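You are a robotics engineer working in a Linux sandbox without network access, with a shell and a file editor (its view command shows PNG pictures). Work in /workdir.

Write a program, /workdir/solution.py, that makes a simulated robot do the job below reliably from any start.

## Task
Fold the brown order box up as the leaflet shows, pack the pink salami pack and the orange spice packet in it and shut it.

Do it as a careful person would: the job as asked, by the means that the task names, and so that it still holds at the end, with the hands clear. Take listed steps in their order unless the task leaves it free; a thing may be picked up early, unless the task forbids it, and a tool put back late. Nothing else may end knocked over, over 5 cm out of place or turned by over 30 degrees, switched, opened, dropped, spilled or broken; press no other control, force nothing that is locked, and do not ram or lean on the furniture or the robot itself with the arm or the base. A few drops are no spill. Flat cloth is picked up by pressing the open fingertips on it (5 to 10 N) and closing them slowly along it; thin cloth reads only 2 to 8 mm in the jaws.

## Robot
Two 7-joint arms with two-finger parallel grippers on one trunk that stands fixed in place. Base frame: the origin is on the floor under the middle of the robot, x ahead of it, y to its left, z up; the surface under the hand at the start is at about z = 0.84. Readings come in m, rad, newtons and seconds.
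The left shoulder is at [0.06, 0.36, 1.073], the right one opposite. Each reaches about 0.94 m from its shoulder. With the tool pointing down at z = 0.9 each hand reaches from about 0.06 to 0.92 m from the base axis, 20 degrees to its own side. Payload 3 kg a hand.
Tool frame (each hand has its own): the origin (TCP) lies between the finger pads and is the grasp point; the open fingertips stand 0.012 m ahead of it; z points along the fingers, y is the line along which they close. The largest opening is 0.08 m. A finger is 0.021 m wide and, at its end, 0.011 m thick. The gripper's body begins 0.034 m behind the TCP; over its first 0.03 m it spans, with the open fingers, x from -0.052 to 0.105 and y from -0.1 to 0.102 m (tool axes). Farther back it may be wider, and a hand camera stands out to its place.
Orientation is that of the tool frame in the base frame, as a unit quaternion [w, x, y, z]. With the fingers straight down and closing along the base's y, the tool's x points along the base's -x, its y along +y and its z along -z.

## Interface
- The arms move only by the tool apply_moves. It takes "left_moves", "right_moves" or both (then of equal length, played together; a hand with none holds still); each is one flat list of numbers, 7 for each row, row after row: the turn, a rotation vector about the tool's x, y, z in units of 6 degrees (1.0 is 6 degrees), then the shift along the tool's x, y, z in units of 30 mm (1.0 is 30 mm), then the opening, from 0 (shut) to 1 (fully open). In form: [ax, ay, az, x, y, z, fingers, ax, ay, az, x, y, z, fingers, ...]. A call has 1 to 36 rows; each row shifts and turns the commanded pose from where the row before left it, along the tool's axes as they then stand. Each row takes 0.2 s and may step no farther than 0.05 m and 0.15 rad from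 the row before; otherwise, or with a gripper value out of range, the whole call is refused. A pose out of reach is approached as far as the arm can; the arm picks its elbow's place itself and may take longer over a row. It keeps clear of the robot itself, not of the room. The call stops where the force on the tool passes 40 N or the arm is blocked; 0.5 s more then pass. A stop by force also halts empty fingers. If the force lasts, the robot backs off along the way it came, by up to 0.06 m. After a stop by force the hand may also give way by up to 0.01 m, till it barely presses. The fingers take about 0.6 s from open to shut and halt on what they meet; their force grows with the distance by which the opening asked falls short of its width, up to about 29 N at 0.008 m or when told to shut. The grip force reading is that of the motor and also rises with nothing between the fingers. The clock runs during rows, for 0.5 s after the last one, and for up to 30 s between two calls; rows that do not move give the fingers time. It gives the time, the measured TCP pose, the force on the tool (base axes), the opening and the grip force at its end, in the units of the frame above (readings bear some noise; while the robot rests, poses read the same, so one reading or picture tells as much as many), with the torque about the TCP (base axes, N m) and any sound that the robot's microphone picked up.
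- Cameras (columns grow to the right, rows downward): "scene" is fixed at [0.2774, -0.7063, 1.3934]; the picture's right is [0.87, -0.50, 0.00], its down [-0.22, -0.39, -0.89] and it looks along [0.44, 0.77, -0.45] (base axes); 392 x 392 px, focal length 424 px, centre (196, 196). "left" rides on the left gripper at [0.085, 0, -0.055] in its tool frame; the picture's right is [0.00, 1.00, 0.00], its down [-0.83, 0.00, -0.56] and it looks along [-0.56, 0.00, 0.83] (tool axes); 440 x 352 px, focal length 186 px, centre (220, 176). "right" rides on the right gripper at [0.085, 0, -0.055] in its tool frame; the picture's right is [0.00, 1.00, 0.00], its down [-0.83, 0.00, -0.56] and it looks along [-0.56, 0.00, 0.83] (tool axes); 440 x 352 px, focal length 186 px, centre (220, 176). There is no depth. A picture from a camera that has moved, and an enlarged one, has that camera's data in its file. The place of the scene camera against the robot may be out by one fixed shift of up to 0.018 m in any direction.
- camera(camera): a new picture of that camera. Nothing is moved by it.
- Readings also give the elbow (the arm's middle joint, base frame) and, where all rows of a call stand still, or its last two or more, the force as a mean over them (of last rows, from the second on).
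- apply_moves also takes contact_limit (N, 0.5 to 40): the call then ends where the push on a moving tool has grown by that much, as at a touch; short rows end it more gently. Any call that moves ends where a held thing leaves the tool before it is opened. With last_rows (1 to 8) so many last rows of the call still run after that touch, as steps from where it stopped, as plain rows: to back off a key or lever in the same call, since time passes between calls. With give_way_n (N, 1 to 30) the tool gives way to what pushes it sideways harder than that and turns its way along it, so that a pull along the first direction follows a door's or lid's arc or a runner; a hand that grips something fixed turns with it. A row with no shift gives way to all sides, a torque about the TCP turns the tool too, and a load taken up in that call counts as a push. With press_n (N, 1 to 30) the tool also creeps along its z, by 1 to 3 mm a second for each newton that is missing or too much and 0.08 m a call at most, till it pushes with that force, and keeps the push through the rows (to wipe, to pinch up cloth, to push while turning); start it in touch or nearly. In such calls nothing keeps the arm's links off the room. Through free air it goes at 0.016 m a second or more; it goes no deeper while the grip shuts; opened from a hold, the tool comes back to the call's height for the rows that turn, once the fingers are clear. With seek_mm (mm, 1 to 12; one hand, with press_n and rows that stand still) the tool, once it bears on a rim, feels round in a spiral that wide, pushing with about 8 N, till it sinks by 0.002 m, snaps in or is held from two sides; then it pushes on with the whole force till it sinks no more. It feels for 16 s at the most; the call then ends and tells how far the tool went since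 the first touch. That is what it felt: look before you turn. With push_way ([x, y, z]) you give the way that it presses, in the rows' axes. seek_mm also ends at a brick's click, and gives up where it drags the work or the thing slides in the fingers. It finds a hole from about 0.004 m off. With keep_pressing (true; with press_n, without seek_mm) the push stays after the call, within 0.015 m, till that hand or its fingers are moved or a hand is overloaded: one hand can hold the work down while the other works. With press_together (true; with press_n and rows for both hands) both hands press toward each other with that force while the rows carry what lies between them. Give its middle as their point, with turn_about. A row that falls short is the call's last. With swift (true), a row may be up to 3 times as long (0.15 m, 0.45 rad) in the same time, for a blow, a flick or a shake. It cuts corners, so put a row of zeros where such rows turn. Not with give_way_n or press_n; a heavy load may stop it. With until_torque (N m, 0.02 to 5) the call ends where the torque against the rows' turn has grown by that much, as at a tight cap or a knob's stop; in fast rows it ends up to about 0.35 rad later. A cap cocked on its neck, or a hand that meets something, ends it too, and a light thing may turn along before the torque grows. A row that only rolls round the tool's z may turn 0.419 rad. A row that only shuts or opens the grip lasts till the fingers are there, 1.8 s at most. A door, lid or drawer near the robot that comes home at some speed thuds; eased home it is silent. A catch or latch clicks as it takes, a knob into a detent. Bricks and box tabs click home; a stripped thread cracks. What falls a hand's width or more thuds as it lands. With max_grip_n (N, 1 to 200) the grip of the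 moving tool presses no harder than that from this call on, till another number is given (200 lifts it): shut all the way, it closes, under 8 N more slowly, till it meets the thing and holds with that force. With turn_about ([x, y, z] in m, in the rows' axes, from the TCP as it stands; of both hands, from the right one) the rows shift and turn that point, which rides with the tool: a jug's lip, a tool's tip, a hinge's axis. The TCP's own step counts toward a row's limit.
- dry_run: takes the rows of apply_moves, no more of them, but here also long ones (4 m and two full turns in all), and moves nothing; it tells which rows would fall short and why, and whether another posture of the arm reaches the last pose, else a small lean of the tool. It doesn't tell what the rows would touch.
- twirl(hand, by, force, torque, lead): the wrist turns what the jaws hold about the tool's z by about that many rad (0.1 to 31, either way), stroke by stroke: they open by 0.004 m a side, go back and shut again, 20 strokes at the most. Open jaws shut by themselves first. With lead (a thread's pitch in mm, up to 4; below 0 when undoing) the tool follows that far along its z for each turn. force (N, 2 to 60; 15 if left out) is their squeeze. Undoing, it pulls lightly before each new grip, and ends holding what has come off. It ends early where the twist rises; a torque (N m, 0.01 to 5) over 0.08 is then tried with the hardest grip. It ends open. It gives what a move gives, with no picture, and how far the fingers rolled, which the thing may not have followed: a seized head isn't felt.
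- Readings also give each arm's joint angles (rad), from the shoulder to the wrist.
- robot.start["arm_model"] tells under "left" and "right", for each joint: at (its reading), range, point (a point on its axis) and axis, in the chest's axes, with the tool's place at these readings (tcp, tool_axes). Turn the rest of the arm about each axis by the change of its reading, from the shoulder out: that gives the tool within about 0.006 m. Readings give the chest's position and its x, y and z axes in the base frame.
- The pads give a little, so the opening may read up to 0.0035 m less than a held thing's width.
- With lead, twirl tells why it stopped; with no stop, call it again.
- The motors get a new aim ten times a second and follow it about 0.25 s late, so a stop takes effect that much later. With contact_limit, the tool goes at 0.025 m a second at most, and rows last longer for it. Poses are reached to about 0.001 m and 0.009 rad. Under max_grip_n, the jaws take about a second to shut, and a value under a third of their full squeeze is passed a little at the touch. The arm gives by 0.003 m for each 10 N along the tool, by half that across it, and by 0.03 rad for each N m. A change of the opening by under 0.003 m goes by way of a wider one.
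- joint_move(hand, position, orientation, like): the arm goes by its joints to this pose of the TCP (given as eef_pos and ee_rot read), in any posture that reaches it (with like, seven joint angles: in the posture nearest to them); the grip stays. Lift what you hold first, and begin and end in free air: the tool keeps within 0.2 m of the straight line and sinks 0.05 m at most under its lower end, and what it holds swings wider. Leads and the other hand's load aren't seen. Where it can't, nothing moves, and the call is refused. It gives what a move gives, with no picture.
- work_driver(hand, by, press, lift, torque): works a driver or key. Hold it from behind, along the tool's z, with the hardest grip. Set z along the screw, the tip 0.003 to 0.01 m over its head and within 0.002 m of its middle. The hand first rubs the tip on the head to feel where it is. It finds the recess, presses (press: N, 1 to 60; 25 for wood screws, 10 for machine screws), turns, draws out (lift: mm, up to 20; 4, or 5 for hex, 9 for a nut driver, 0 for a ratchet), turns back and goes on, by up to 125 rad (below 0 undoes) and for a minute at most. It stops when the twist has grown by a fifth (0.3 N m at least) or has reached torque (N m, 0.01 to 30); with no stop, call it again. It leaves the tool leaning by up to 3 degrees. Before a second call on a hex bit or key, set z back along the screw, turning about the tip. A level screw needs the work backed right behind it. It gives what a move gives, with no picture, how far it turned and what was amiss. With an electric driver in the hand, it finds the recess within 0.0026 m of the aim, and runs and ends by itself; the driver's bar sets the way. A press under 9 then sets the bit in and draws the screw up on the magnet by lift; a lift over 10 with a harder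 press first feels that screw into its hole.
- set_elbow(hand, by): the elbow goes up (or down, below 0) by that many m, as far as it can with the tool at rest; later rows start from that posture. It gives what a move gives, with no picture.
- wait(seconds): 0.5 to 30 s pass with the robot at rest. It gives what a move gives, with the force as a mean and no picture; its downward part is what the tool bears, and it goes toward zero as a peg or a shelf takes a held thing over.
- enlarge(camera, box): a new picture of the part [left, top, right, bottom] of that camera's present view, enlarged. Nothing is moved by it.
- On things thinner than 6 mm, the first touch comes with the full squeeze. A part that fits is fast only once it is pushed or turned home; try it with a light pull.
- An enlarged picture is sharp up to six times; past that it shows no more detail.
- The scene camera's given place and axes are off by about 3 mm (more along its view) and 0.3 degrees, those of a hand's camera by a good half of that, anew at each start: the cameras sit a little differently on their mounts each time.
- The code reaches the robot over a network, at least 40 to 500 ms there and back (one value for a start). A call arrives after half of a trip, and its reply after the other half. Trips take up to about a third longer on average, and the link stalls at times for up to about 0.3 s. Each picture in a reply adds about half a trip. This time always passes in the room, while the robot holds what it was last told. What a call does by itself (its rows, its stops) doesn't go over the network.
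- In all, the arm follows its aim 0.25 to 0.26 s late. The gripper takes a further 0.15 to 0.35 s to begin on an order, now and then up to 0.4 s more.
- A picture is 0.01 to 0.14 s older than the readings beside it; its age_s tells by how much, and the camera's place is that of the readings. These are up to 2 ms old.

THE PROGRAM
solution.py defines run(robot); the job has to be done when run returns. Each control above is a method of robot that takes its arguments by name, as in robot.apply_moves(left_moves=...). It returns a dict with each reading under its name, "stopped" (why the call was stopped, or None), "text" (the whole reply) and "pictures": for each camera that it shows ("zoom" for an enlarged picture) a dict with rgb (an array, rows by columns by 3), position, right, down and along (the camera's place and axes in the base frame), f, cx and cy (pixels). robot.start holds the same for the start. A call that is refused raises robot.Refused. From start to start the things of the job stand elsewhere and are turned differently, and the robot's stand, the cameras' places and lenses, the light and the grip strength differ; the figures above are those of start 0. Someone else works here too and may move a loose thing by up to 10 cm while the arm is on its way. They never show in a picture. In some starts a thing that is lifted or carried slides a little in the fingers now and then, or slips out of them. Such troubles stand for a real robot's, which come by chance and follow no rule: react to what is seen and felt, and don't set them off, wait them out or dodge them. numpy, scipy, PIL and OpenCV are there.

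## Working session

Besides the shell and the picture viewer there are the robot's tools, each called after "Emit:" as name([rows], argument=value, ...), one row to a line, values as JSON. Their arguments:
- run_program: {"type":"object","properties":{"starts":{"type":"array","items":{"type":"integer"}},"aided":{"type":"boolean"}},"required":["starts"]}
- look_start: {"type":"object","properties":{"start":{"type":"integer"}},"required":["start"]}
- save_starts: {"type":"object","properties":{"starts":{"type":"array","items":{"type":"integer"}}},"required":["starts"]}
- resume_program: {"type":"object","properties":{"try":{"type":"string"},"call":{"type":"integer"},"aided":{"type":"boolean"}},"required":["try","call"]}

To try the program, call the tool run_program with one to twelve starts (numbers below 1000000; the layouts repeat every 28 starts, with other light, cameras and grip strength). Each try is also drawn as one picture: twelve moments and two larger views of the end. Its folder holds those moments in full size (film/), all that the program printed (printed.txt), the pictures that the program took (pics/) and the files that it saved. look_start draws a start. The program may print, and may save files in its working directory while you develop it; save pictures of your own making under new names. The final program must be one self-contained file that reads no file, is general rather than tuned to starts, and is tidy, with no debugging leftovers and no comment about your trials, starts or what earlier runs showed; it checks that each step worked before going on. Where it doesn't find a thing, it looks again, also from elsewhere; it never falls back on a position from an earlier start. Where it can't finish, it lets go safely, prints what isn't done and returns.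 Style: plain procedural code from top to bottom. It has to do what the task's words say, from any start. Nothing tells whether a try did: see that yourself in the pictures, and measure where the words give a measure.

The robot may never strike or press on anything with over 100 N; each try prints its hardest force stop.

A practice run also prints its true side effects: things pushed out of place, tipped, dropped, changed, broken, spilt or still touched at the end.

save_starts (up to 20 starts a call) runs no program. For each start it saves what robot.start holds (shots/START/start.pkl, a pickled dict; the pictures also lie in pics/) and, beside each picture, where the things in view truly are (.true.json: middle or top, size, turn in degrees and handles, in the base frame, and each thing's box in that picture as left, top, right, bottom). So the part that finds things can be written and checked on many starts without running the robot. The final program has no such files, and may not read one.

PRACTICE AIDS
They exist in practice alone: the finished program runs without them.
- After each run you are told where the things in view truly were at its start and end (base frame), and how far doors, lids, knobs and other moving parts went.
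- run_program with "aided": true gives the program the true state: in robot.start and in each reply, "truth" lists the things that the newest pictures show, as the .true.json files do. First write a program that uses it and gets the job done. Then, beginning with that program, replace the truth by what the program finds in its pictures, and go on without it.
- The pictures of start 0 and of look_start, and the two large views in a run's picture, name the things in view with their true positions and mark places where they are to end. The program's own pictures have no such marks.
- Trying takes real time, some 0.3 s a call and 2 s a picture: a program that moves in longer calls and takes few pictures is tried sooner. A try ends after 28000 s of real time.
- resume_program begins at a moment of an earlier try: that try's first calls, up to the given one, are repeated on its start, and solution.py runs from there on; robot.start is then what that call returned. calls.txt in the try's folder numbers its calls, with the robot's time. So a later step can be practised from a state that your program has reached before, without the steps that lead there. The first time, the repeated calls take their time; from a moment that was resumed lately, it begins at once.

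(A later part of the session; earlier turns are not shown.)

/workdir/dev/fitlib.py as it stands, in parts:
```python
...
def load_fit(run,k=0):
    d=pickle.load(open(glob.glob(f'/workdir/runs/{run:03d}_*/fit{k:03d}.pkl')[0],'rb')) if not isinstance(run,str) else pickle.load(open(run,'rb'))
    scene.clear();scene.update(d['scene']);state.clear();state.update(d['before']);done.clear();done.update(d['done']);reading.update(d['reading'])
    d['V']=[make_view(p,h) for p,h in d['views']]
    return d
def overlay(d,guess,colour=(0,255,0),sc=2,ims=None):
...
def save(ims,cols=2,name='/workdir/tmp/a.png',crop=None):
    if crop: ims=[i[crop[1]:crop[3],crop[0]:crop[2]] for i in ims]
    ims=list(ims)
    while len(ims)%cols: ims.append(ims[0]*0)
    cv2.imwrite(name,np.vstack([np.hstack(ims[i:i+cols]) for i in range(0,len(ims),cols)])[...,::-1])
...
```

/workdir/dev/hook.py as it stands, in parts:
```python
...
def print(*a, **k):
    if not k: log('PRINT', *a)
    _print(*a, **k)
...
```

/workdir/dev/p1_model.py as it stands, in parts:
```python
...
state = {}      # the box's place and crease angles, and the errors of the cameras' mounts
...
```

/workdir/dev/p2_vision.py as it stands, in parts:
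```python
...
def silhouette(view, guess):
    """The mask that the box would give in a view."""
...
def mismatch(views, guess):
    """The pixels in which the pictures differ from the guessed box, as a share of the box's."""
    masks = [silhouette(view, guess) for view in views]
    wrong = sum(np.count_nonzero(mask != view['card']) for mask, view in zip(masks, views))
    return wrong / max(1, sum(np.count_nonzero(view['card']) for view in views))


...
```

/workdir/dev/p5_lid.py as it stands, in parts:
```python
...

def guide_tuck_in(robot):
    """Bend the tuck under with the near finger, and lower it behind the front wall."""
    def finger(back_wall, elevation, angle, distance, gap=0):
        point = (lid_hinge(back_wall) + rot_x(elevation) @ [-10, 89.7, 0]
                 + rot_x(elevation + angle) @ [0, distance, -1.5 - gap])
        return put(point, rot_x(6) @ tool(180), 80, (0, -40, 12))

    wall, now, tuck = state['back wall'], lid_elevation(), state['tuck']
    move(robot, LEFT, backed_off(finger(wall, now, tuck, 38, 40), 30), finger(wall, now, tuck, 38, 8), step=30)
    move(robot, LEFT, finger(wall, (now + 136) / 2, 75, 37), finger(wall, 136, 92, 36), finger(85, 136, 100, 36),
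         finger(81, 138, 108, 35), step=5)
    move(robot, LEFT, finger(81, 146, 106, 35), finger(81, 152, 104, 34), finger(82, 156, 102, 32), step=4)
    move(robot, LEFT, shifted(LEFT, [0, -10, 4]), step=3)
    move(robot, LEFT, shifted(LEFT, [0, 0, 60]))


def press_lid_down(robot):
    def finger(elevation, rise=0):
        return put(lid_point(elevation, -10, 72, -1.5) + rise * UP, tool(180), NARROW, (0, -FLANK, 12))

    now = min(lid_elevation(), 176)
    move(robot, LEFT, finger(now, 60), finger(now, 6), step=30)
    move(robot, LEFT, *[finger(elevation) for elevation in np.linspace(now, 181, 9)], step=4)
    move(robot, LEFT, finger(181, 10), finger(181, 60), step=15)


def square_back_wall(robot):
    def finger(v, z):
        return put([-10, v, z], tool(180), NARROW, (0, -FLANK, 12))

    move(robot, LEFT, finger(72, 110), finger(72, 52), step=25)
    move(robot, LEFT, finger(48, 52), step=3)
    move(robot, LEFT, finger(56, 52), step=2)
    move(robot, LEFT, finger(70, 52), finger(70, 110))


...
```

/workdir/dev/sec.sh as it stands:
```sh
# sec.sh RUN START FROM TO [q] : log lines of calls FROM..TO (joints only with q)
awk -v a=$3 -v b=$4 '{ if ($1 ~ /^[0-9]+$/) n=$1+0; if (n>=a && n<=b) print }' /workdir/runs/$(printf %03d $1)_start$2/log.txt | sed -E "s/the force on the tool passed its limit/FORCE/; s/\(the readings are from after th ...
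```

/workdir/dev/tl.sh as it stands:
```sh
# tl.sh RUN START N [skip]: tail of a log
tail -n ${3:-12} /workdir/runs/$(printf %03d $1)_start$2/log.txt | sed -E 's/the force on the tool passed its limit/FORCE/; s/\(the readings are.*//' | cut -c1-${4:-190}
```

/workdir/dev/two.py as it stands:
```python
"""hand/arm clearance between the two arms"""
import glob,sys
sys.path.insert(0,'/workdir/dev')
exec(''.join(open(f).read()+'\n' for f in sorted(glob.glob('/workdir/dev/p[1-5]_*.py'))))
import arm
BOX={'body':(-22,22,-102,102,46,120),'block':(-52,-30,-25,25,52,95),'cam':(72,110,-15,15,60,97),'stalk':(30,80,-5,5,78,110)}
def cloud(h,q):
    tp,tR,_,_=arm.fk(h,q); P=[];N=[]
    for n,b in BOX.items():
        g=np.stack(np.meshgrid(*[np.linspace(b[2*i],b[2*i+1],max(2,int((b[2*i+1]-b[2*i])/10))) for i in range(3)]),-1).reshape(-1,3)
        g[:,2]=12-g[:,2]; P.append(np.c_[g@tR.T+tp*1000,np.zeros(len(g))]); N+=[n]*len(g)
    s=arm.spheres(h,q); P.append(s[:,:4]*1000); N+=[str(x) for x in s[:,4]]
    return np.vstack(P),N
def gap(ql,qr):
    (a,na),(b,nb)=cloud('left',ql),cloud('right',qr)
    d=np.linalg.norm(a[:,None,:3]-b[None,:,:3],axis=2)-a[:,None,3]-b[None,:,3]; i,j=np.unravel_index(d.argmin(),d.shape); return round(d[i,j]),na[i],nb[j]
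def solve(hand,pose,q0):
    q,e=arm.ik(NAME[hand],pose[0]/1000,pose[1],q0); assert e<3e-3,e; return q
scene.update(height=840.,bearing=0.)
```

```bash
cd /workdir; for s in 14 8 21 0 22 6; do echo "### $s"; awk '/== shut_lid/{f=1} f{print}' runs/065_start$s/log.txt | grep -E "guide_tuck|press_lid|square_back|PRINT|shut_lid:" | sed -E 's/ q[-0-9.,]+ / /; s/the force on the tool passed its limit/FORCE/; s/\(the readings are.*//; s/ \| (salami|spice).*t[0-9.None]+ ?//; s/ cov[0-9.]+ mis/ m/; s/ [LR]W=9[0-3]//g; s/guide_tuck_in/g/; s/press_lid_down/p/; s/square_back_wall/sq/; s/ w[0-9.]+ / /' | cut -c1-120 | head -32; done
```

```text
### 14
PRINT shut_lid: the left hand was stopped: stopped in row 21 (left hand): FORCE at 42 N 
 817 g:1367 L -10,11,155.1 F0,0,0 | FW=87 BW=82 L=44 TF=44 | box 1,3,2
 819 g:1368 L -10,14,95.5 F-2,-1,0 | FW=87 BW=82 L=62 TF=83 | box -0,15,-1
 821 g:1370 L -9,5,72.8 F0,-1,1 | FW=87 BW=82 L=74 TF=78 | box -0,15,-1
 823 g:1371 L -10,-5,76.2 F0,1,0 | FW=87 BW=82 L=72 TF=67 | box -0,15,-1
 825 g:1372 L -10,-6,135.0 F-1,-0,1 | FW=87 BW=82 L=44 TF=56 | box -0,15,-1
PRINT shut_lid: the tuck did not go in behind the front wall
 867 g:1367 L -9,-1,145.7 F-0,0,0 | FW=87 BW=82 L=44 TF=56 | box -0,-2,-0
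 869 g:1368 L -10,13,93.8 F-0,-3,2 | FW=87 BW=82 L=54 TF=112 | box -0,-2,-0
 871 g:1370 L -9,4,71.2 F-2,-2,0 | FW=87 BW=82 L=70 TF=105 | box -0,-2,-0
 873 g:1371 L -9,-6,75.5 F0,-0,1 | FW=87 BW=82 L=70 TF=94 | box -0,-2,-0
 875 g:1372 L -10,-5,135.7 F-0,-1,0 | FW=87 BW=82 L=70 TF=94 | box -0,-2,-0
 881 p:1380 L -9,3,102.4 F0,-2,0 | FW=87 BW=82 L=68 TF=94 | box -1,-3,-0
 883 p:1381 L -10,-7,62.6 F-1,1,4 | FW=82 BW=82 L=99 TF=79 | box -1,-3,-0
 885 p:1382 L -10,-6,121.6 F-1,-0,1 | FW=82 BW=82 L=88 TF=86 | box -1,-3,-0
 887 sq:1389 L -11,84,50.1 F-1,-1,0 | FW=82 BW=82 L=88 TF=86 | box -1,-3,-0
 889 sq:1390 L -10,62,51.3 F-0,2,-0 | FW=82 BW=87 L=83 TF=91 | box -1,-3,-0
 891 sq:1391 L -10,68,51.3 F-0,-0,0 | FW=82 BW=87 L=83 TF=92 | box -1,-3,1
 893 sq:1392 L -10,83,109.4 F-0,-0,-0 | FW=82 BW=87 L=83 TF=92 | box -1,-3,-0
 897 shut_lid:1410 R 157,-9,149.6 F-0,1,0 | FW=82 BW=87 L=83 TF=92 | box -1,-3,-0
PRINT shut_lid: the lid does not stay shut
PRINT Not done: shut lid
### 8
PRINT shut_lid: the left hand was stopped: stopped in row 21 (left hand): FORCE at 46 N 
 833 g:1367 L -10,-1,150.5 F0,-0,1 | FW=87 L=44 TF=47 | box -0,-2,-1
 835 g:1368 L -10,14,95.6 F-1,-1,1 | FW=87 L=57 TF=93 | box -4,13,-9
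 837 g:1370 L -10,6,75.4 F-2,-1,5 | FW=87 L=66 TF=89 | box -4,15,-10
 839 g:1371 L -10,-5,76.8 F1,-1,2 | FW=87 L=68 TF=75 | box -4,15,-10
 841 g:1372 L -10,-4,135.8 F-0,-0,-0 | FW=87 L=44 TF=60 | box -4,15,-10
PRINT shut_lid: the tuck did not go in behind the front wall
 883 g:1367 L -11,-8,134.6 F-1,-1,1 | FW=87 BW=86 L=44 TF=60 | box -1,0,-0
 885 g:1368 L -11,14,94.6 F1,-2,2 | FW=87 BW=83 L=52 TF=111 | box -1,1,-0
 887 g:1370 L -12,6,70.8 F1,-2,1 | FW=87 BW=83 L=68 TF=106 | box -1,1,-0
 889 g:1371 L -12,-4,74.7 F-0,1,0 | FW=87 BW=83 L=68 TF=95 | box -1,1,-0
 891 g:1372 L -10,-5,134.1 F-0,-1,-0 | FW=87 BW=83 L=68 TF=95 | box -1,1,-0
 897 p:1380 L -11,5,105.8 F0,-1,-0 | FW=87 BW=83 L=66 TF=95 | box -1,-0,0
 899 p:1381 L -12,-4,63.4 F-1,1,4 | FW=86 BW=83 L=97 TF=81 | box -1,-0,0
 901 p:1382 L -13,-5,122.9 F0,-0,-0 | FW=86 BW=83 L=94 TF=83 | box -1,-0,0
 903 sq:1389 L -12,87,52.4 F0,-1,-1 | FW=86 BW=83 L=94 TF=83 | box -1,-0,0
 905 sq:1390 L -12,63,52.6 F-1,3,-1 | FW=86 BW=88 L=89 TF=89 | box -1,-1,0
 907 sq:1391 L -12,70,51.8 F1,-0,-0 | FW=86 BW=88 L=89 TF=89 | box -1,-1,0
 909 sq:1392 L -12,84,109.0 F0,-0,-1 | FW=86 BW=88 L=89 TF=89 | box -1,-1,0
 913 shut_lid:1410 R 155,-8,148.6 F1,0,-0 | FW=86 BW=88 L=89 TF=89 | box -1,-1,0
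PRINT shut_lid: the lid does not stay shut
PRINT Not done: shut lid
### 21
PRINT shut_lid: the left hand was stopped: stopped in row 20 (left hand): FORCE at 49 N 
 839 g:1367 L -9,0,150.0 F-0,-1,0 | FW=87 BW=82 L=45 TF=48 | box -2,-3,0
 841 g:1368 L -9,13,96.5 F-3,-2,1 | FW=87 BW=82 L=55 TF=110 | box -2,-2,-1
 843 g:1370 L -9,4,73.7 F-1,-2,2 | FW=87 BW=82 L=71 TF=102 | box -2,-1,-2
 845 g:1371 L -9,-5,77.3 F-0,1,1 | FW=87 BW=82 L=71 TF=94 | box -2,-1,-2
 847 g:1372 L -10,-6,136.2 F0,-0,-0 | FW=87 BW=82 L=71 TF=94 | box -2,-1,-2
 853 p:1380 L -10,5,101.7 F-0,0,0 | FW=87 BW=82 L=71 TF=94 | box -1,-1,-1
 855 p:1381 L -10,-4,63.5 F-1,1,1 | FW=85 BW=82 L=98 TF=80 | box -1,-1,-1
 857 p:1382 L -10,-4,122.8 F0,-0,-0 | FW=85 BW=82 L=95 TF=83 | box -1,-1,-1
 859 sq:1389 L -9,87,52.6 F0,-0,-0 | FW=85 BW=82 L=94 TF=83 | box -1,-1,-1
 861 sq:1390 L -11,62,53.2 F-0,3,1 | FW=85 BW=88 L=89 TF=89 | box -1,-1,0
 863 sq:1391 L -10,69,53.0 F0,-1,1 | FW=85 BW=88 L=88 TF=89 | box -1,-1,0
 865 sq:1392 L -9,83,111.3 F-0,-0,0 | FW=85 BW=88 L=88 TF=89 | box -1,-1,0
 869 shut_lid:1410 R 161,-5,148.1 F-0,-0,-1 | FW=85 BW=88 L=88 TF=89 | box -2,-2,-1
PRINT shut_lid: the lid does not stay shut
 914 p:1380 L -11,-13,76.9 F-0,-0,0 | FW=85 BW=88 L=88
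 916 p:1381 L -11,-11,63.9 F2,-0,1 | FW=85 BW=88 L=92
 918 p:1382 L -11,-12,121.9 F-0,0,0 | FW=85 BW=88 L=92
 920 sq:1389 L -11,87,52.4 F1,-0,0 | FW=85 BW=88 L=92
 922 sq:1390 L -11,61,52.5 F1,-1,0 | FW=85 BW=88 L=92
 924 sq:1391 L -11,69,52.9 F1,0,0 | FW=85 BW=88 L=92
 926 sq:1392 L -11,84,111.1 F-1,1,-1 | FW=85 BW=88 L=92
 930 shut_lid:1410 R 154,-11,149.9 F-1,-1,-1 | FW=85 BW=88 L=92
PRINT shut_lid: the lid does not stay shut
PRINT Not done: shut lid
### 0
PRINT shut_lid: the left hand was stopped: stopped in row 22 (left hand): FORCE at 46 N 
 813 g:1367 L -9,-11,144.7 F-1,0,-0 | FW=87 BW=91 L=35 TF=58 | box -1,-3,-0
 815 g:1368 L -9,13,94.6 F1,-2,2 | FW=87 BW=82 L=53 TF=113 | box -1,-3,-0
 817 g:1370 L -9,4,70.4 F-1,-2,2 | FW=87 BW=82 L=70 TF=107 | box -1,-3,-0
 819 g:1371 L -10,-6,74.4 F-1,-0,1 | FW=87 BW=82 L=68 TF=95 | box -1,-3,-0
 821 g:1372 L -9,-6,135.3 F0,0,0 | FW=87 BW=82 L=40 TF=67 | box -1,-3,-0
PRINT shut_lid: the tuck did not go in behind the front wall
 877 g:1367 L -11,-2,139.8 F-1,-0,-0 | FW=87 BW=82 L=46 TF=52 | box -1,-2,0
 879 g:1368 L -12,13,93.8 F-3,-2,2 | FW=87 BW=82 L=54 TF=112 | box -1,-1,-1
 881 g:1370 L -12,4,70.7 F0,-2,0 | FW=87 BW=82 L=70 TF=104 | box -1,-1,-1
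 883 g:1371 L -11,-5,74.5 F0,0,-1 | FW=87 BW=82 L=69 TF=94 | box -2,-1,-1
 885 g:1372 L -10,-5,134.3 F0,0,-0 | FW=87 BW=82 L=69 TF=94 | box -2,-1,-1
 891 p:1380 L -9,3,103.8 F-1,-0,0 | FW=87 BW=82 L=68 TF=94 | box -2,-2,-0
 893 p:1381 L -11,-6,63.1 F-0,-1,2 | FW=82 BW=82 L=98 TF=80 | box -2,-2,-0
 895 p:1382 L -12,-6,122.3 F1,-1,1 | FW=82 BW=82 L=81 TF=88 | box -2,-2,-0
 897 sq:1389 L -11,85,52.0 F-0,0,0 | FW=82 BW=82 L=81 TF=88 | box -2,-2,-0
 899 sq:1390 L -12,62,52.9 F-1,3,1 | FW=82 BW=86 L=76 TF=94 | box -1,-3,1
 901 sq:1391 L -11,68,52.1 F-0,-0,0 | FW=82 BW=86 L=76 TF=94 | box -1,-3,1
 903 sq:1392 L -11,82,110.1 F0,-1,-0 | FW=82 BW=86 L=76 TF=94 | box -1,-3,1
 907 shut_lid:1410 R 169,-4,146.6 F0,0,0 | FW=82 BW=86 L=76 TF=94 | box -2,-3,1
PRINT shut_lid: the lid does not stay shut
PRINT Not done: shut lid
### 22
PRINT shut_lid: the left hand was stopped: stopped in row 22 (left hand): FORCE at 45 N 
PRINT shut_lid: the left hand was stopped: stopped in row 11 (left hand): FORCE at 42 N 
 873 g:1367 L -11,6,151.6 F-0,0,1 | FW=87 BW=82 L=44 TF=48 | box 0,3,3
 875 g:1368 L -11,12,93.7 F-1,-1,0 | FW=87 BW=82 L=58 TF=94 | box -3,11,-1
 877 g:1370 L -11,6,72.5 F1,-1,4 | FW=87 BW=82 L=65 TF=94 | box -3,11,-2
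 879 g:1371 L -12,-6,75.5 F-1,-0,1 | FW=87 BW=85 L=64 TF=85 | box -4,8,0
 881 g:1372 L -11,-6,136.7 F-0,1,1 | FW=87 BW=85 L=45 TF=61 | box -4,8,0
PRINT shut_lid: the tuck did not go in behind the front wall
PRINT Not done: shut lid
### 6
PRINT shut_lid: the left hand was stopped: stopped in row 21 (left hand): FORCE at 45 N 
PRINT shut_lid: the left hand was stopped: stopped in row 12 (left hand): FORCE at 43 N 
PRINT shut_lid: the left hand was stopped: stopped in row 6 (left hand): FORCE at 42 N 
PRINT Not done: shut lid
```

```bash
cd /workdir; cat dev/kin.py; cat dev/fitlib.py
```

```text
"""offline reach / hand-hand clearance check of the steps: kin.py EDGE TRAY_Y LEAFLET_Y [BEARING]"""
exec(open('/workdir/dev/two.py').read())
import traceback,os
Q={}; REP={}
def where():
    f=[s for s in traceback.extract_stack() if s.name not in ('move','grip','push','where','goto','sink_to','swing_to','push_till_felt','<module>','go_near','take_view','look','<listcomp>')]
    return f[-1].name if f else '?'
def goto(hand,pose,free=False):
    q,e=arm.ik(NAME[hand],pose[0]/1000,pose[1],Q[hand],25); 
    if e>2e-3:
        for q0 in ([0,0.6,0.3*hand,1.3,0,1.2,q[6]],[-0.3*hand,1.0,0.9*hand,1.3,-0.8*hand,0.9,q[6]]):
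            q2,e2=arm.ik(NAME[hand],pose[0]/1000,pose[1],q0,60)
            if e2<e-1e-3: q,e=q2,e2
    Q[hand]=q
    r=REP.setdefault((STEP,where(),NAME[hand][0]+('*' if free else '')),dict(err=0,j4=9,j6=9,gap=(999,'',''),leaf=999))
    r['err']=max(r['err'],e*1000); r['j4']=min(r['j4'],q[3]); r['j6']=min(r['j6'],q[5]); r['gap']=min(r['gap'],gap(Q[LEFT],Q[RIGHT]))
    P=cloud(NAME[hand],q)[0]; p=P[:,:3]@rot_z(scene['bearing']); z=p[:,2]-840
    dx=scene['leaflet'][0]+0.35*np.clip(z,0,300)-p[:,0]; dy=p[:,1]-scene['leaflet'][1]
    r['leaf']=min(r['leaf'],(np.maximum(np.maximum(dx,dy),z-300)-P[:,3]).min())
    if os.environ.get('V')==where(): print(STEP,NAME[hand][0],np.round(to_box(pose[0]+12*pose[1][:,2])),np.round(q,1),gap(Q[LEFT],Q[RIGHT]),'cam',np.round(to_box(pose[0]+pose[1]@[110,0,-60])))
    reading[hand].update(place=pose[0].copy(),axes=pose[1],opening=pose[2],joints=q)
def move(robot,hand,*poses,slack=12,**k):
    for pose in poses:
        a=aim[hand]; spin=spin_between(a[1],pose[1]); n=int(np.ceil(max(1,np.linalg.norm(pose[0]-a[0])/50,np.linalg.norm(spin)/15)))
        for t in np.linspace(0,1,n+1)[1:]: goto(hand,(a[0]+(pose[0]-a[0])*t,a[1]@turned(spin*t),pose[2]),slack>50)
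        aim[hand]=pose
    reading[hand]['force']=np.zeros(3)
def swing_to(robot,hand,pose,posture):
    Q[hand]=arm.ik(NAME[hand],pose[0]/1000,pose[1],posture,80)[0]; goto(hand,pose); aim[hand]=pose
def push_till_felt(robot,hand,force,way,**k): reading[hand]['force']=-force*(rot_z(state['yaw'])@way)+3*UP
def resync(hand): pass
def sink_to(robot,hand,pose): move(robot,hand,pose)
def require(c,t): pass
def take_view(robot,hand,pose=None):
    if pose is not None: go_near(robot,hand,pose)
def fit_box(views,expected):
    state.update(expected)
    if STEP=='prepare_right_wing' and expected: state['lid']=-35
    if STEP=='prepare_left_wing' and expected: state['lid']=-35
    if STEP=='prepare_tuck': state['lid']=-40
def search_packet(robot,name): return scene[name],PDIR
def find_packet(view,name,l,w): return scene[name],PDIR
def lies_in_box(robot,name,top): take_view(robot,RIGHT,view_pose(box_origin(), state['yaw'], 30, 330)); return True
class R: Refused=KeyError
edge,ty,ly=map(float,sys.argv[1:4]); scene.update(edge=edge,tray=np.array([edge+140,ty]),leaflet=np.array([edge+250,ly]),bearing=float(sys.argv[4]) if sys.argv[4:] else 0); PDIR=-60
for n in PACKETS: scene[n]=rot_z(scene['bearing'])[:2,:2]@scene['tray']
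state.update(dict.fromkeys(CREASES,0)); state.update(zip(('x','y','yaw'),ready_place())); print('ready',np.round(ready_place()),'work',np.round(work_place(340)),np.round(work_place(240)))
for h in BOTH:
    Q[h]=np.array(arm.AM[NAME[h]]['at']); p,Rr,_,_=arm.fk(NAME[h],Q[h]); aim[h]=(p*1000,Rr,80); reading[h]=dict(place=p*1000,axes=Rr,opening=80,force=np.zeros(3),joints=Q[h])
STEP='start'; park(R,RIGHT); go_near(R,LEFT,watch_pose(LEFT))
for step in STEPS[3:]:
    STEP=step.__name__; step(R)
for k,r in REP.items():
    if (r['err']>2 and '*' not in k[2]) or r['gap'][0]<25 or r['j6']<0.12 or r['leaf']<15 or (r['j4']<0.75 and '*' not in k[2]): print(*k,'err %.0f j4 %.2f j6 %.2f'%(r['err'],r['j4'],r['j6']),r['gap'],'leaf %.0f'%r['leaf'])
import sys,time,glob,pickle
exec(''.join(open(f).read()+'\n' for f in sorted(glob.glob('/workdir/dev/p[1-2]_*.py'))))
def short(name):
    if isinstance(name, str): return {'front wall': 'FW', 'back wall': 'BW', 'lid': 'L', 'tuck': 'TF'}.get(name, name)
    return 'LR'[name[1] > 0] + {'front ear': 'FE', 'back ear': 'BE', 'wing': 'W', 'outer wall': 'OW', 'wall top': 'WT', 'inner wall': 'IW'}[name[0]]
def load_fit(run,k=0):
    d=pickle.load(open(glob.glob(f'/workdir/runs/{run:03d}_*/fit{k:03d}.pkl')[0],'rb')) if not isinstance(run,str) else pickle.load(open(run,'rb'))
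    scene.clear();scene.update(d['scene']);state.clear();state.update(d['before']);done.clear();done.update(d['done']);reading.update(d['reading'])
    d['V']=[make_view(p,h) for p,h in d['views']]
    return d
def overlay(d,guess,colour=(0,255,0),sc=2,ims=None):
    out=[]
    for i,(v,(p,h)) in enumerate(zip(d['V'],d['views'])):
        im=cv2.resize(p['rgb'],None,fx=sc,fy=sc,interpolation=cv2.INTER_CUBIC) if ims is None else ims[i]
        if guess:
          for name,(axes,origin) in panel_frames(guess).items():
            o=PANELS[name][3]; c=project(v,np.c_[o,np.full(len(o),1.5)]@axes.T+origin,guess)
            cv2.polylines(im,[np.round(((c+.5)*sc-.5)*8).astype(np.int32)],True,colour,1,cv2.LINE_AA,3)
        out.append(im)
    return out
def save(ims,cols=2,name='/workdir/tmp/a.png',crop=None):
    if crop: ims=[i[crop[1]:crop[3],crop[0]:crop[2]] for i in ims]
    ims=list(ims)
    while len(ims)%cols: ims.append(ims[0]*0)
    cv2.imwrite(name,np.vstack([np.hstack(ims[i:i+cols]) for i in range(0,len(ims),cols)])[...,::-1])
def errs(d,lim=2.5):
    t=d['true'];e=''
    if 'x' in t: e=f"{state['x'] - t['x']:.1f},{state['y'] - t['y']:.1f},{(state['yaw'] - t['yaw'] + 180) % 360 - 180:.1f} "
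    return e+' '.join(f'{short(n)}{state[n] - t[n]:+.0f}' for n in CREASES if n in t and abs(state[n] - t[n]) > lim and n not in done)
```

```bash
cd /workdir; grep -E "scene \{" runs/065_start23/log.txt | tail -1 | cut -c1-260; grep FIT runs/065_start23/log.txt | sed -n '18,32p' | cut -c1-110; sh dev/sec.sh 65 23 650 657 q; echo; grep -E "scene \{" runs/065_start17/log.txt | tail -1 | cut -c1-260;  awk '/== prepare_right_wing/{f=1} f{print}' runs/065_start17/log.txt | sed -E 's/ q[-0-9.,]+ / /' | cut -c1-170 | head -36
```

```text
  scene {'height': 840.0, 'bearing': -0.3, 'salami pack': [750.8, -215.3], 'spice packet': [749.3, -294.3], 'edge': 602.4, 'tray': [751.3, -251.1], 'leaflet': [860.8, -53.2]} mount [2.07, 0.83, 4.24, 0.07, -0.08, -0.13, -0.18, 1.12, 0.57, 0.36, 0.05, 0.05] blu
 FIT18 l 662,63,-90.4 FW=90 BW=81 L=-47 LFE=-9 cov0.94 mis0.17 0.6s || err -1.4,1.0,0.6 
 FIT19 l 666,62,-90.1 FW=88 BW=83 L=-50 LFE=83 LBE=80 cov0.94 mis0.17 1.2s || err 1.1,0.1,-0.1 LFE-7 LBE-3
 FIT20 l 669,65,-90.6 FW=85 BW=87 L=-52 LFE=85 LBE=80 LOW=42 LWT=41 cov0.94 mis0.19 1.2s || err 4.2,3.4,0.4 FW
 FIT21 lr 665,62,-90.6 FW=87 BW=83 L=-50 cov0.96 mis0.28 2.4s || err 0.7,-0.0,-0.6 
 FIT22 r 665,59,-90.2 FW=87 BW=82 L=-48 TF=-1 cov0.92 mis0.40 1.0s || err 0.1,0.8,-0.2 
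 FIT23 lr 666,59,-90.2 FW=87 BW=83 L=-43 RW=96 cov0.97 mis0.29 2.0s || err 0.9,0.8,-0.2 RW+4
 FIT24 l 667,59,-90.2 FW=87 BW=84 L=-45 RW=96 cov0.94 mis0.20 0.7s || err 1.0,-0.3,-0.2 L-3 RW+4
 FIT25 l 668,59,-90.2 FW=87 BW=85 L=-45 LW=96 RW=97 cov0.94 mis0.22 1.1s || err 2.1,-0.3,-0.2 BW+3 L-3 RW+5
 FIT26 lr 667,59,-90.9 FW=87 BW=83 L=-42 TF=-1 LW=92 RW=98 cov0.96 mis0.30 1.8s || err 0.8,0.4,0.1 RW+6
 FIT27 lr 668,62,-91.2 FW=87 BW=82 L=-41 TF=-1 LW=91 RW=97 cov0.96 mis0.31 1.9s || err 1.0,0.4,-0.2 RW+5
 650 fold_wing:1218 L -146,12,242.5 F0,-0,0 w55.7 q-0.3,0.1,0.5,2.0,0.5,0.7,-0.3 | FW=87 BW=82 L=-42 LW=91 RW=92 | box -0,-0,-1
 652 go_near:529 L -176,20,350.8 F-0,0,-0 w79.8 q-0.4,0.3,0.5,1.5,0.2,1.4,-1.5 | FW=87 BW=82 L=-42 RW=92
 FIT25 l 668,59,-90.2 FW=87 BW=85 L=-45 LW=96 RW=97 m0.22 || err 2.1,-0.3,-0.2 BW+3 L-3 RW+5
== prepare_tuck call 655 t=703.9 real 2302s
 656 fold_tuck:1233 L -29,130,234.4 F0,-0,1 w47.7 q0.2,1.0,0.4,0.5,-0.2,1.6,-1.2 | FW=87 BW=82 L=-42 TF=-1 LW=91 RW=92 | box -0,-2,0 !! ['left OOR: row 6 (row 6: the arm is stretched; short by 0.008 m and 0.0 r
PRINT prepare_tuck: the left hand cannot reach its place

  scene {'height': 839.9, 'bearing': 0.1, 'salami pack': [648.1, -170.1], 'spice packet': [710.8, -121.4], 'edge': 552.6, 'tray': [679.2, -146.9], 'leaflet': [852.0, 64.7]} mount [0.02, -0.32, 5.8, 0.2, -0.21, -0.1, -1.62, 0.48, 1.98, 0.12, 0.14, 0.04] blur -0
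== prepare_right_wing call 527 t=708.2 real 2225s
 528 take_side_wall:1143 L -86,-30,83.7 F0,0,0 w29.8 | FW=88 BW=84 L=-51 LIW=86 | box -0,-2,0
 530 take_side_wall:1144 L -85,-16,36.9 F-0,-0,1 w29.8 | FW=88 BW=84 L=-51 LIW=86 | box -0,-2,0
 532 take_side_wall:1145 L -86,-16,36.8 F0,-0,-0 w9.0 | FW=88 BW=84 L=-51 | box -0,-2,0
 534 bear_down:492 L -85,-16,36.7 F-2,-4,13 w9.0 | FW=88 BW=84 L=-51 | box -0,-1,0
 536 go_near:529 R 176,21,348.2 F1,-1,0 w80.3 | FW=88 BW=84 L=-51 | box -0,-1,0
 FIT20 r 610,128,-88.5 FW=87 BW=84 L=-51 TF=2 cov0.92 mis0.26 1.4s || err 1.3,-0.5,-0.5 
 540 fold_wing:1206 R 151,69,78.0 F-1,-0,0 w80.3 | FW=88 BW=84 | box -0,-1,1
 542 fold_wing:1207 R 113,69,68.5 F0,-0,0 w80.3 | FW=88 BW=84 | box -0,-1,1
 544 fold_wing:1208 R 106,55,105.7 F0,1,0 w32.7 | FW=88 BW=87 RW=9 | box -0,-1,-0 tilt 1
 546 fold_wing:1210 R 105,67,104.6 F1,1,-0 w23.4 | FW=88 BW=87 RW=4 | box 0,-1,-0
 548 pinch:501 R 106,66,105.7 F0,-1,1 w2.2 | FW=88 BW=86 | box -0,-0,1
 550 fold_wing:1212 R 77,56,117.3 F-1,-1,3 w2.2 | FW=88 BW=84 L=-29 TF=-1 RW=90 | box 0,-0,1
 552 fold_wing:1213 R 78,56,115.4 F-0,-1,1 w12.5 | FW=88 L=-30 TF=-1 RW=83 | box 0,-0,1
 554 fold_wing:1214 R 34,75,121.6 F3,0,0 w55.6 | FW=88 BW=84 L=-50 TF=-1 LWT=94 RW=127 | box -1,1,2 tilt 1
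 556 fold_wing:1215 R 14,92,91.3 F3,1,2 w55.6 | FW=88 BW=84 L=-72 TF=-1 RW=172 | box -1,2,2
 558 fold_wing:1216 R 57,69,126.4 F0,-0,0 w55.6 | FW=88 BW=84 L=-46 TF=-1 RW=93 | box -1,1,1
 560 fold_wing:1217 R 68,41,162.3 F-0,0,0 w55.6 | FW=88 BW=84 L=-46 TF=-1 RW=93 | box -0,0,1
 562 fold_wing:1218 R 147,10,242.4 F1,-0,-1 w55.6 | FW=88 BW=84 L=-46 | box -0,0,1
 564 ease_off:497 L -86,-16,36.4 F-1,-2,8 w9.0 | FW=88 BW=84 L=-46 | box -1,-1,1
 566 release:954 L -86,-16,36.4 F0,-0,0 w23.9 | FW=88 BW=84 L=-46 | box -1,-1,1
 568 release:955 L -85,-34,93.0 F0,-1,1 w23.9 | FW=88 BW=84 L=-46 RW=93 | box -1,-1,1
 570 go_near:529 L -176,20,348.8 F0,0,-1 w80.0 | FW=88 BW=84 L=-46 TF=-1 RW=93 | box -1,-1,1
 573 go_near:529 R 176,19,348.5 F0,0,-1 w79.6 | L=-46 TF=-1 RW=93 | box -1,-1,1
 FIT21 lr 611,128,-87.9 FW=87 BW=85 L=-47 RW=72 cov0.96 mis0.19 2.0s || err 2.0,-1.3,0.1 RW-21
PRINT prepare_right_wing: the right wing does not stay folded
 577 ease_off:497 R 175,16,347.8 F-0,-0,0 w79.6 | L=-46 TF=-1 RW=93 | box -1,-2,-0
 579 let_go:1422 R 175,16,347.8 F0,0,0 w79.6 | L=-46 TF=-1 RW=93 | box -1,-2,-0
 581 let_go:1426 R 198,17,394.8 F-0,1,-0 w79.6 | FW=88 BW=84 L=-46 TF=-1 RW=93 | box -1,-2,-0
 583 ease_off:497 L -177,20,348.2 F0,0,-0 w80.0 | FW=88 BW=84 L=-46 TF=-1 RW=93 | box -1,-2,-0
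 585 let_go:1422 L -177,20,348.3 F-0,0,0 w80.0 | FW=88 BW=84 L=-46 TF=-1 RW=93 | box -1,-2,-0
 587 let_go:1426 L -196,21,394.7 F1,-0,-0 w80.0 | L=-46 TF=-1 RW=93 | box -1,-2,-0
 589 go_near:529 L -176,20,349.0 F-1,-0,0 w80.0 | FW=88 BW=84 L=-46 TF=-1 RW=93 | box -1,-2,-0
 592 go_near:529 R 176,20,348.4 F-0,-1,-1 w79.6 | L=-46 TF=-1 RW=93 | box -1,-2,-0
 FIT22 lr 610,128,-87.8 FW=88 BW=84 L=-46 RW=72 cov0.96 mis0.19 1.8s || err 1.1,-1.2,0.2 RW-21
 596 take_side_wall:1143 L -85,-30,84.1 F1,-1,-0 w29.8 | FW=88 BW=84 L=-46 | box -1,-1,-0
```

```bash
cd /workdir; for s in 14 0 8 23 22 7 6 17 21; do echo "### $s"; grep -E "^==|FIT" runs/065_start$s/log.txt | awk '/== build_left/{f=1} /== shut_lid/{exit} f{print}' | grep FIT | sed -E 's/ cov[0-9.]+ mis/ m/; s/ [0-9.]+s \|\|/ ||/; s/ [-0-9]+,[-0-9]+,[-0-9.]+ .* m0/ m0/; s/FIT//; s/err //' | tr '\n' ';' | cut -c1-700; echo; done
```

```text
### 14
 18 l m0.14 || 0.4,0.8,0.2 ; 19 l m0.13 || 1.2,0.9,0.3 LBE-3; 20 l m0.16 || 0.4,0.7,0.4 LWT+4; 21 lr m0.18 || 1.1,0.4,0.5 ; 22 r m0.25 || 1.1,-0.7,0.6 ; 23 lr m0.19 || 0.6,-0.2,-0.3 TF+4; 24 l m0.16 || 0.2,-0.0,-0.3 ; 25 l m0.19 || 0.6,-0.1,-0.6 ; 26 lr m0.20 || 1.1,-0.6,-0.2 LW+3; 27 l m0.17 || 1.1,0.3,-0.4 LW+3; 28 l m0.31 || 1.1,0.4,-0.6 LW+3;

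### 0
 19 l m0.10 || 1.7,-0.4,0.2 ; 20 l m0.10 || 2.2,-1.2,0.4 LFE+8 LBE-3; 21 l m0.10 || 5.0,1.7,0.0 FW-3 BW+3 LWT+6; 22 lr m0.10 || 2.3,-0.3,0.2 ; 23 r m0.15 || 1.9,0.7,0.6 ; 24 lr m0.11 || 1.7,-0.2,-0.2 RW+5; 25 l m0.13 || 1.4,-0.7,0.4 RW+4; 26 l m0.16 || 0.7,-0.8,0.1 RW+4; 27 lr m0.12 || 1.3,-0.6,0.4 RW+4; 28 l m0.11 || 2.2,-0.7,-0.2 RW+4; 29 l m0.27 || 2.2,-1.2,-0.5 TF+4 RW+4;

### 8
 19 l m0.13 || 0.4,1.3,-0.1 LFE+4; 20 l m0.13 || 1.5,0.6,0.9 LBE-6; 21 l m0.15 || 3.1,1.2,0.8 LWT+5; 22 lr m0.18 || 3.9,0.7,-0.2 L-4 TF+3; 23 r m0.25 || 1.0,0.5,-0.4 ; 24 lr m0.18 || 2.7,0.6,0.1 ; 25 l m0.18 || 1.8,-0.2,0.5 ; 26 l m0.20 || 1.9,-0.1,-0.1 L-3; 27 lr m0.21 || 1.3,0.5,0.4 ; 28 l m0.19 || 3.2,-0.1,0.0 TF+3; 29 l m0.33 || 3.7,-0.2,-0.3 L-3 TF+4;

### 23
 18 l m0.17 || -1.4,1.0,0.6 ; 19 l m0.17 || 1.1,0.1,-0.1 LFE-7 LBE-3; 20 l m0.19 || 4.2,3.4,0.4 FW-3 BW+4 LOW-3 LWT+5; 21 lr m0.28 || 0.7,-0.0,-0.6 ; 22 r m0.40 || 0.1,0.8,-0.2 ; 23 lr m0.29 || 0.9,0.8,-0.2 RW+4; 24 l m0.20 || 1.0,-0.3,-0.2 L-3 RW+4; 25 l m0.22 || 2.1,-0.3,-0.2 BW+3 L-3 RW+5; 26 lr m0.30 || 0.8,0.4,0.1 RW+6; 27 lr m0.31 || 1.0,0.4,-0.2 RW+5;

### 22
 18 l m0.14 || -0.7,0.4,0.3 ; 19 l m0.13 || 1.3,0.2,0.4 LFE-5; 20 l m0.15 || 1.7,1.9,0.2 LOW+3; 21 lr m0.18 || 0.3,0.2,0.1 ; 22 r m0.24 || -0.7,0.8,0.4 ; 23 lr m0.18 || 0.2,0.1,-0.4 ; 24 l m0.17 || 0.9,-0.6,0.0 ; 25 l m0.19 || 0.9,-1.2,-0.1 RW+4; 26 lr m0.22 || 0.6,0.2,-0.4 RW+4; 27 l m0.17 || 2.2,-1.4,-0.0 TF+3 RW+5; 28 l m0.33 || 1.4,-0.5,-0.3 TF+3 RW+4;

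### 7
 18 l m0.16 || 0.4,-0.6,-0.1 ; 19 l m0.14 || 0.8,-1.6,-0.1 LFE-3 LBE-3; 20 l m0.18 || 1.0,0.3,-0.3 LWT+7; 21 lr m0.18 || 0.3,-1.2,0.1 ; 22 r m0.24 || 0.9,-0.7,0.3 ; 23 lr m0.19 || 0.5,-1.3,-0.2 RW-3; 24 l m0.20 || 0.8,-1.1,0.1 ; 25 l m0.22 || 0.5,-1.4,-0.1 ; 26 lr m0.21 || 0.6,-1.4,-0.2 ; 27 l m0.18 || 0.0,-0.9,-0.4 ; 28 lr m0.37 || 0.3,-1.4,-0.3 ; 29 l m0.34 || 0.3,-1.0,-0.5 L+3;

### 6
 18 l m0.15 || -0.5,1.4,-0.1 ; 19 l m0.14 || -0.4,0.5,0.1 LFE-5; 20 l m0.18 || 1.1,2.2,-0.2 LWT-4; 21 lr m0.19 || -0.4,1.2,0.0 ; 22 r m0.26 || -1.5,1.4,0.4 ; 23 lr m0.20 || -0.8,1.2,0.3 ; 24 l m0.18 || -0.4,0.5,0.6 ; 25 l m0.21 || -0.8,0.6,0.3 ; 26 lr m0.22 || 0.0,1.1,0.4 LW+12 RW-3; 27 l m0.19 || -0.7,0.1,0.2 LW+11; 28 l m0.33 || -0.4,1.1,-0.0 LW+11;

### 17
 16 l m0.15 || -0.1,-0.5,0.6 ; 17 l m0.14 || 0.2,-3.5,0.7 LBE-6; 18 l m0.16 || 2.5,0.6,-0.3 ; 19 lr m0.18 || 1.5,-0.4,-0.4 ; 20 r m0.26 || 1.3,-0.5,-0.5 ; 21 lr m0.19 || 2.0,-1.3,0.1 RW-21; 22 lr m0.19 || 1.1,-1.2,0.2 RW-21; 23 r m0.29 || 0.6,-0.7,0.5 ; 24 lr m0.19 || 2.2,-1.4,0.2 RW-21; 25 r m0.30 || 1.0,-0.7,0.7 ;

### 21
 19 l m0.12 || 0.6,-0.7,0.4 ; 20 l m0.13 || 0.6,-1.8,0.4 LBE-4; 21 l m0.15 || 0.2,-1.4,0.6 LWT-12; 22 lr m0.20 || 0.5,-0.7,0.4 ; 23 r m0.29 || 1.2,-0.2,-0.3 ; 24 lr m0.21 || 1.1,-1.1,0.1 ; 25 l m0.17 || 0.5,-0.7,0.4 ; 26 l m0.19 || -0.3,-1.0,0.1 ; 27 lr m0.24 || 0.5,-0.9,-0.2 LW+3; 28 l m0.18 || 1.3,-1.0,-0.6 TF+3; 29 l m0.32 || 0.3,-0.8,-0.2 ;
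```

```bash
cd /workdir; cat > tmp/t.py <<'E'
exec(open('/workdir/dev/fitlib.py').read())
d=load_fit('/workdir/runs/065_start17/fit021.pkl')
state.update(d['after'])
a=overlay(d,d['after'],sc=3); 
b=[cv2.resize(np.dstack([v['card']*200,silhouette(v,d['after'])*200,v['card']*0]),None,fx=3,fy=3,interpolation=cv2.INTER_NEAREST) for v in d['V']]
save(a+b,crop=(360,280,960,760))
for ang in range(40,125,8): print(ang,[round(mismatch([v],{**d['after'],('wing',1):ang}),4) for v in d['V']])
E
python3 tmp/t.py
```

```text
40 [np.float64(0.144), np.float64(0.2386)]
48 [np.float64(0.1435), np.float64(0.2319)]
56 [np.float64(0.1437), np.float64(0.229)]
64 [np.float64(0.1444), np.float64(0.229)]
72 [np.float64(0.1451), np.float64(0.229)]
80 [np.float64(0.1466), np.float64(0.229)]
88 [np.float64(0.1479), np.float64(0.2309)]
96 [np.float64(0.149), np.float64(0.2309)]
104 [np.float64(0.1522), np.float64(0.2309)]
112 [np.float64(0.1562), np.float64(0.2311)]
120 [np.float64(0.1609), np.float64(0.2311)]
```

View /workdir/tmp/a.png

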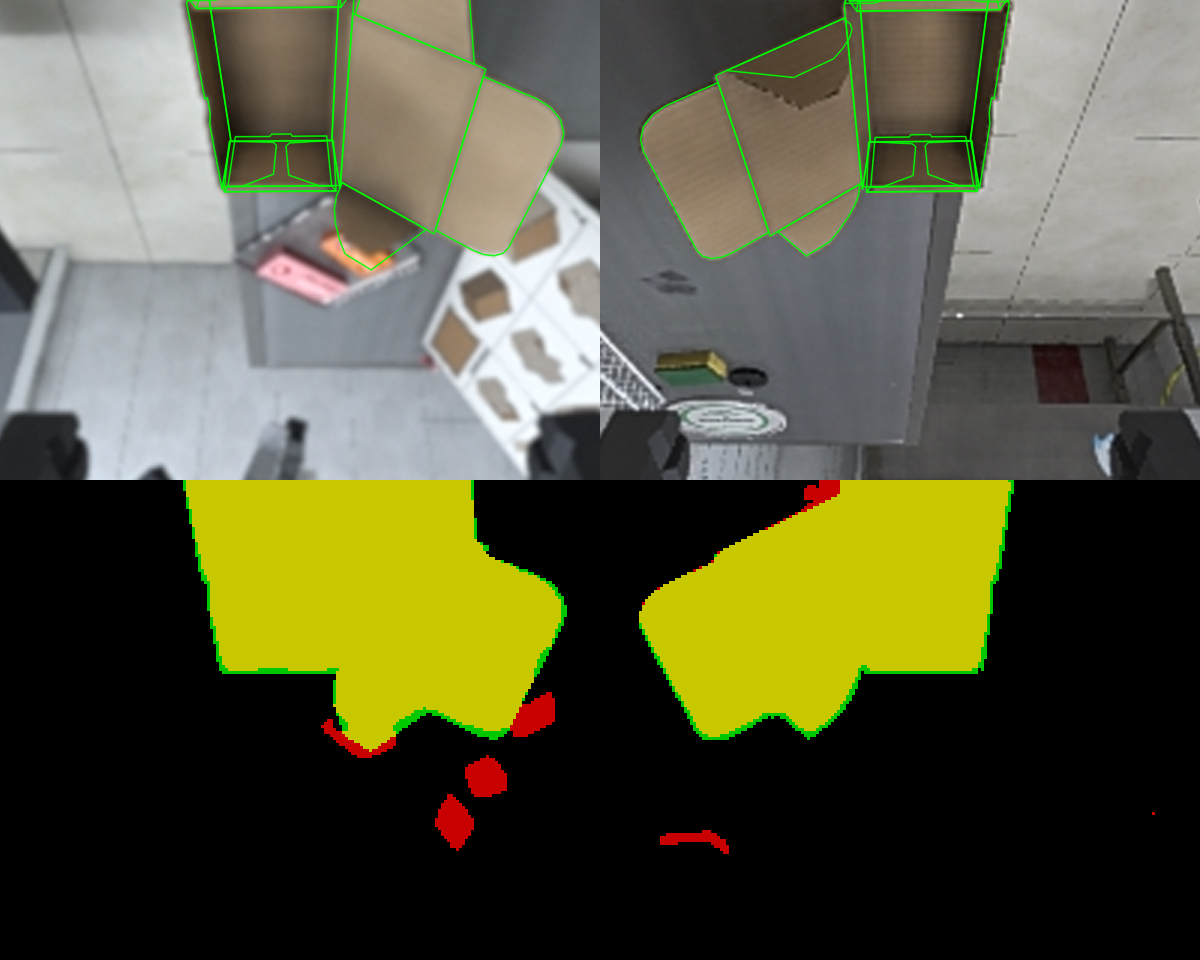

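```bash
cd /workdir; sh dev/sec.sh 65 7 157 170; awk '/== pack_salami/{f=1} /== shut_lid/{exit} f{print}' runs/065_start7/log.txt | sed -E 's/ q[-0-9.,]+ / /; s/ \| .*//' | cut -c1-150; grep -i -A3 "side eff\|out of place\|moved\|slid" runs/065_start7/*.txt | head -20; ls runs/065_start7 | head -30
```

```text
 157 ease_off:497 R -30,8,7.7 F-0,2,8 w4.9 | BW=11 LW=1 | box -1,-1,-0
 159 fold_back_wall:838 R -30,7,26.2 F0,-0,-1 w4.9 | BW=10 LW=1 | box -1,0,-0 tilt 9
 161 hold_base:787 R 61,6,13.0 F-0,-0,0 w4.9 | BW=10 LW=1 | box -1,-0,-0 tilt 5
 163 bear_down:492 R 60,7,7.1 F1,-5,17 w4.9 | BW=10 LW=1 | box -1,0,-0
 165 go_near:529 L -115,213,89.2 F-1,-1,7 w80.0 | BW=10 LW=1 | box 0,-2,-0 !! ['stopped in row 2 (right hand): FORCE at 40 N 
 167 go_near:529 L -175,20,346.5 F1,-0,-1 w80.0 | BW=9 | box 2,-1,-0
 FIT8 l 616,244,-46.1 BW=10 m0.18 || err 0.4,-0.6,-0.1 
== pack_salami call 675 t=709.5 real 2367s
 676 go_near:529 R 236,46,241.0 F-1,-0,0 w79.5
 679 pick_up:1285 R 232,60,110.7 F0,-0,-0 w79.5
 682 pick_up:1291 R 232,61,11.2 F1,-0,0 w61.4
 684 pick_up:1292 R 232,61,11.2 F-0,0,0 w48.3
 686 pack:1310 R 232,62,96.9 F-0,0,-1 w48.3
 688 go_near:529 L -177,20,348.2 F-0,-0,-0 w80.0
 FIT27 l 610,160,-88.4 FW=88 BW=80 L=-35 TF=43 LW=90 RW=89 cov0.97 mis0.18 1.1s || err 0.0,-0.9,-0.4 
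 692 pack:1314 R -2,-3,95.8 F0,-1,-1 w48.3
 694 pack:1316 R -1,8,46.8 F-1,0,-0 w48.3
 696 pack:1317 R -0,9,46.8 F0,-0,-0 w54.4
 698 pack:1318 R -0,1,106.4 F0,-1,0 w54.4
 700 go_near:529 R 45,-76,244.3 F0,-1,-0 w80.0
== pack_spice call 702 t=737.1 real 2431s
 703 go_near:529 R 274,69,239.3 F-0,0,-0 w80.0
 706 go_near:529 R 375,9,240.0 F0,-0,0 w80.0
 709 pick_up:1285 R 253,140,111.5 F0,-0,0 w80.0
 712 pick_up:1291 R 253,145,11.4 F-1,-0,0 w60.2
 714 pick_up:1292 R 252,145,11.3 F-0,0,0 w0.1
PRINT pack_spice: the right hand did not get hold of the spice packet
 716 ease_off:497 L -177,20,348.0 F0,-0,0 w80.0
 718 let_go:1422 L -177,20,348.0 F-0,0,-0 w80.0
 720 let_go:1426 L -194,21,395.0 F-1,-0,1 w80.0
 722 ease_off:497 R 252,145,11.2 F-0,-0,0 w0.1
 724 let_go:1422 R 252,145,11.2 F0,0,-0 w16.1
 726 let_go:1426 R 251,139,208.4 F-0,0,0 w16.1
 728 go_near:529 L -177,19,349.2 F0,-1,1 w80.0
 731 go_near:529 R 176,20,347.4 F0,-0,0 w80.0
 FIT28 lr 610,160,-88.3 FW=88 BW=81 L=-35 TF=43 LW=90 RW=91 cov0.84 mis0.37 2.0s || err 0.3,-1.4,-0.3 
 735 go_near:529 R 277,69,240.9 F1,0,-1 w80.0
 738 pick_up:1285 R 236,76,109.3 F1,0,1 w80.0
 741 pick_up:1291 R 233,71,12.2 F0,-1,-0 w60.0
 743 pick_up:1292 R 233,71,12.1 F-0,0,0 w45.8
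 745 pack:1310 R 234,72,96.6 F-0,-0,-1 w45.8
 747 go_near:529 L -177,20,348.0 F0,1,0 w80.0
 FIT29 l 610,160,-88.5 FW=88 BW=80 L=-34 TF=43 LW=90 RW=91 cov0.85 mis0.34 0.7s || err 0.3,-1.0,-0.5 L+3
 751 pack:1314 R 0,0,95.2 F-0,0,-1 w45.8
 753 pack:1316 R 1,8,46.3 F1,-1,1 w45.8
 755 pack:1317 R 1,8,46.6 F-0,-0,-0 w51.8
 757 pack:1318 R 2,-0,105.5 F1,-0,-0 w51.8
 759 go_near:529 R 44,-75,242.7 F0,0,-1 w79.5
at_build_left_side.pkl
at_build_right_side.pkl
at_calibrate.pkl
at_fold_front_wall.pkl
at_lay_blank_ready.pkl
at_open_lid_wide.pkl
at_pack_salami.pkl
at_pack_spice.pkl
at_prepare_left_wing.pkl
at_prepare_right_wing.pkl
at_prepare_tuck.pkl
at_raise_back_wall.pkl
at_shut_lid.pkl
at_survey.pkl
calls.txt
film
film.png
fit001.pkl
fit002.pkl
fit003.pkl
fit004.pkl
fit005.pkl
fit006.pkl
fit007.pkl
fit008.pkl
fit009.pkl
fit010.pkl
fit011.pkl
fit012.pkl
fit013.pkl
```

```bash
cd /workdir; ls runs/065_start7/pics | grep -i right | tail -22 | tr '\n' ' '; grep -n "" runs/065_start7/calls.txt | sed -n '700,712p' | cut -c1-100; cat dev/t_pack.py | head -40
```

```text
736_right.json 736_right.png 740_right.json 740_right.png 743_right.json 743_right.png 764_right.json 764_right.png 770_right.json 770_right.png 805_right.json 805_right.png 812_right.json 812_right.png 875_right.json 875_right.png 894_right.json 894_right.png 901_right.json 901_right.png 936_right.json 936_right.png 700:700 737.1 s apply_moves
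701:701 737.2 s camera
702:702 737.3 s camera
703:703 739.8 s apply_moves
704:704 739.9 s camera
705:705 740.0 s camera
706:706 742.1 s apply_moves
707:707 742.3 s camera
708:708 742.4 s camera
709:709 744.9 s apply_moves
710:710 745.0 s camera
711:711 745.1 s camera
712:712 748.4 s apply_moves
from chk import *
import chk
frame(.578,.176,-90)
base=dict(LOW=90,ROW=90,LWT=90,RWT=90,LIW=90,RIW=90,LFE=90,RFE=90,LBE=90,RBE=90,LLW=97,RLW=97,TF=55)
def parts2(g):
    o={k:v for k,v in parts(g).items() if k[:-1] not in('pad','mid','up')};w=g*40
    for s_,n in ((1,'+'),(-1,'-')):
        for h in range(0,46,3):
            o['f%d'%h+n]=(-10,10,*sorted((s_*w,s_*(w+np.interp(h+1.5,[0,19,32,44],[11,14,26,26])))),h,h+3)
    return o
def clear(pts,ps):
    return min((round(bdist(q,b)-1.5,1),k,n) for n,P in pts.items() for q in [local(P,ps)] for k,b in parts2(ps[2]).items())
for bw,fw,e in ((82,88,33),(82,90,40),(90,90,38)):
    pts=card({**base,'BW':bw,'FW':fw,'LID':e-bw})
    pts={k:v for k,v in pts.items() if k in('FW','BW','LID','TF','RLW','LLW','RWT')}
    for lean,u in ((23,-30),(15,-20)):
      for tau in (5,10,15):
        best=None
        for z in range(36,66,2):
            c=max((clear(pts,pose(u,v,z,Rx(tau)@tool(0,lean),53/80)),v) for v in range(0,18,2))
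            if c[0][0]>2.5: best=(z,c);break
        print(bw,fw,e,'lean',lean,'tau',tau,best)
```

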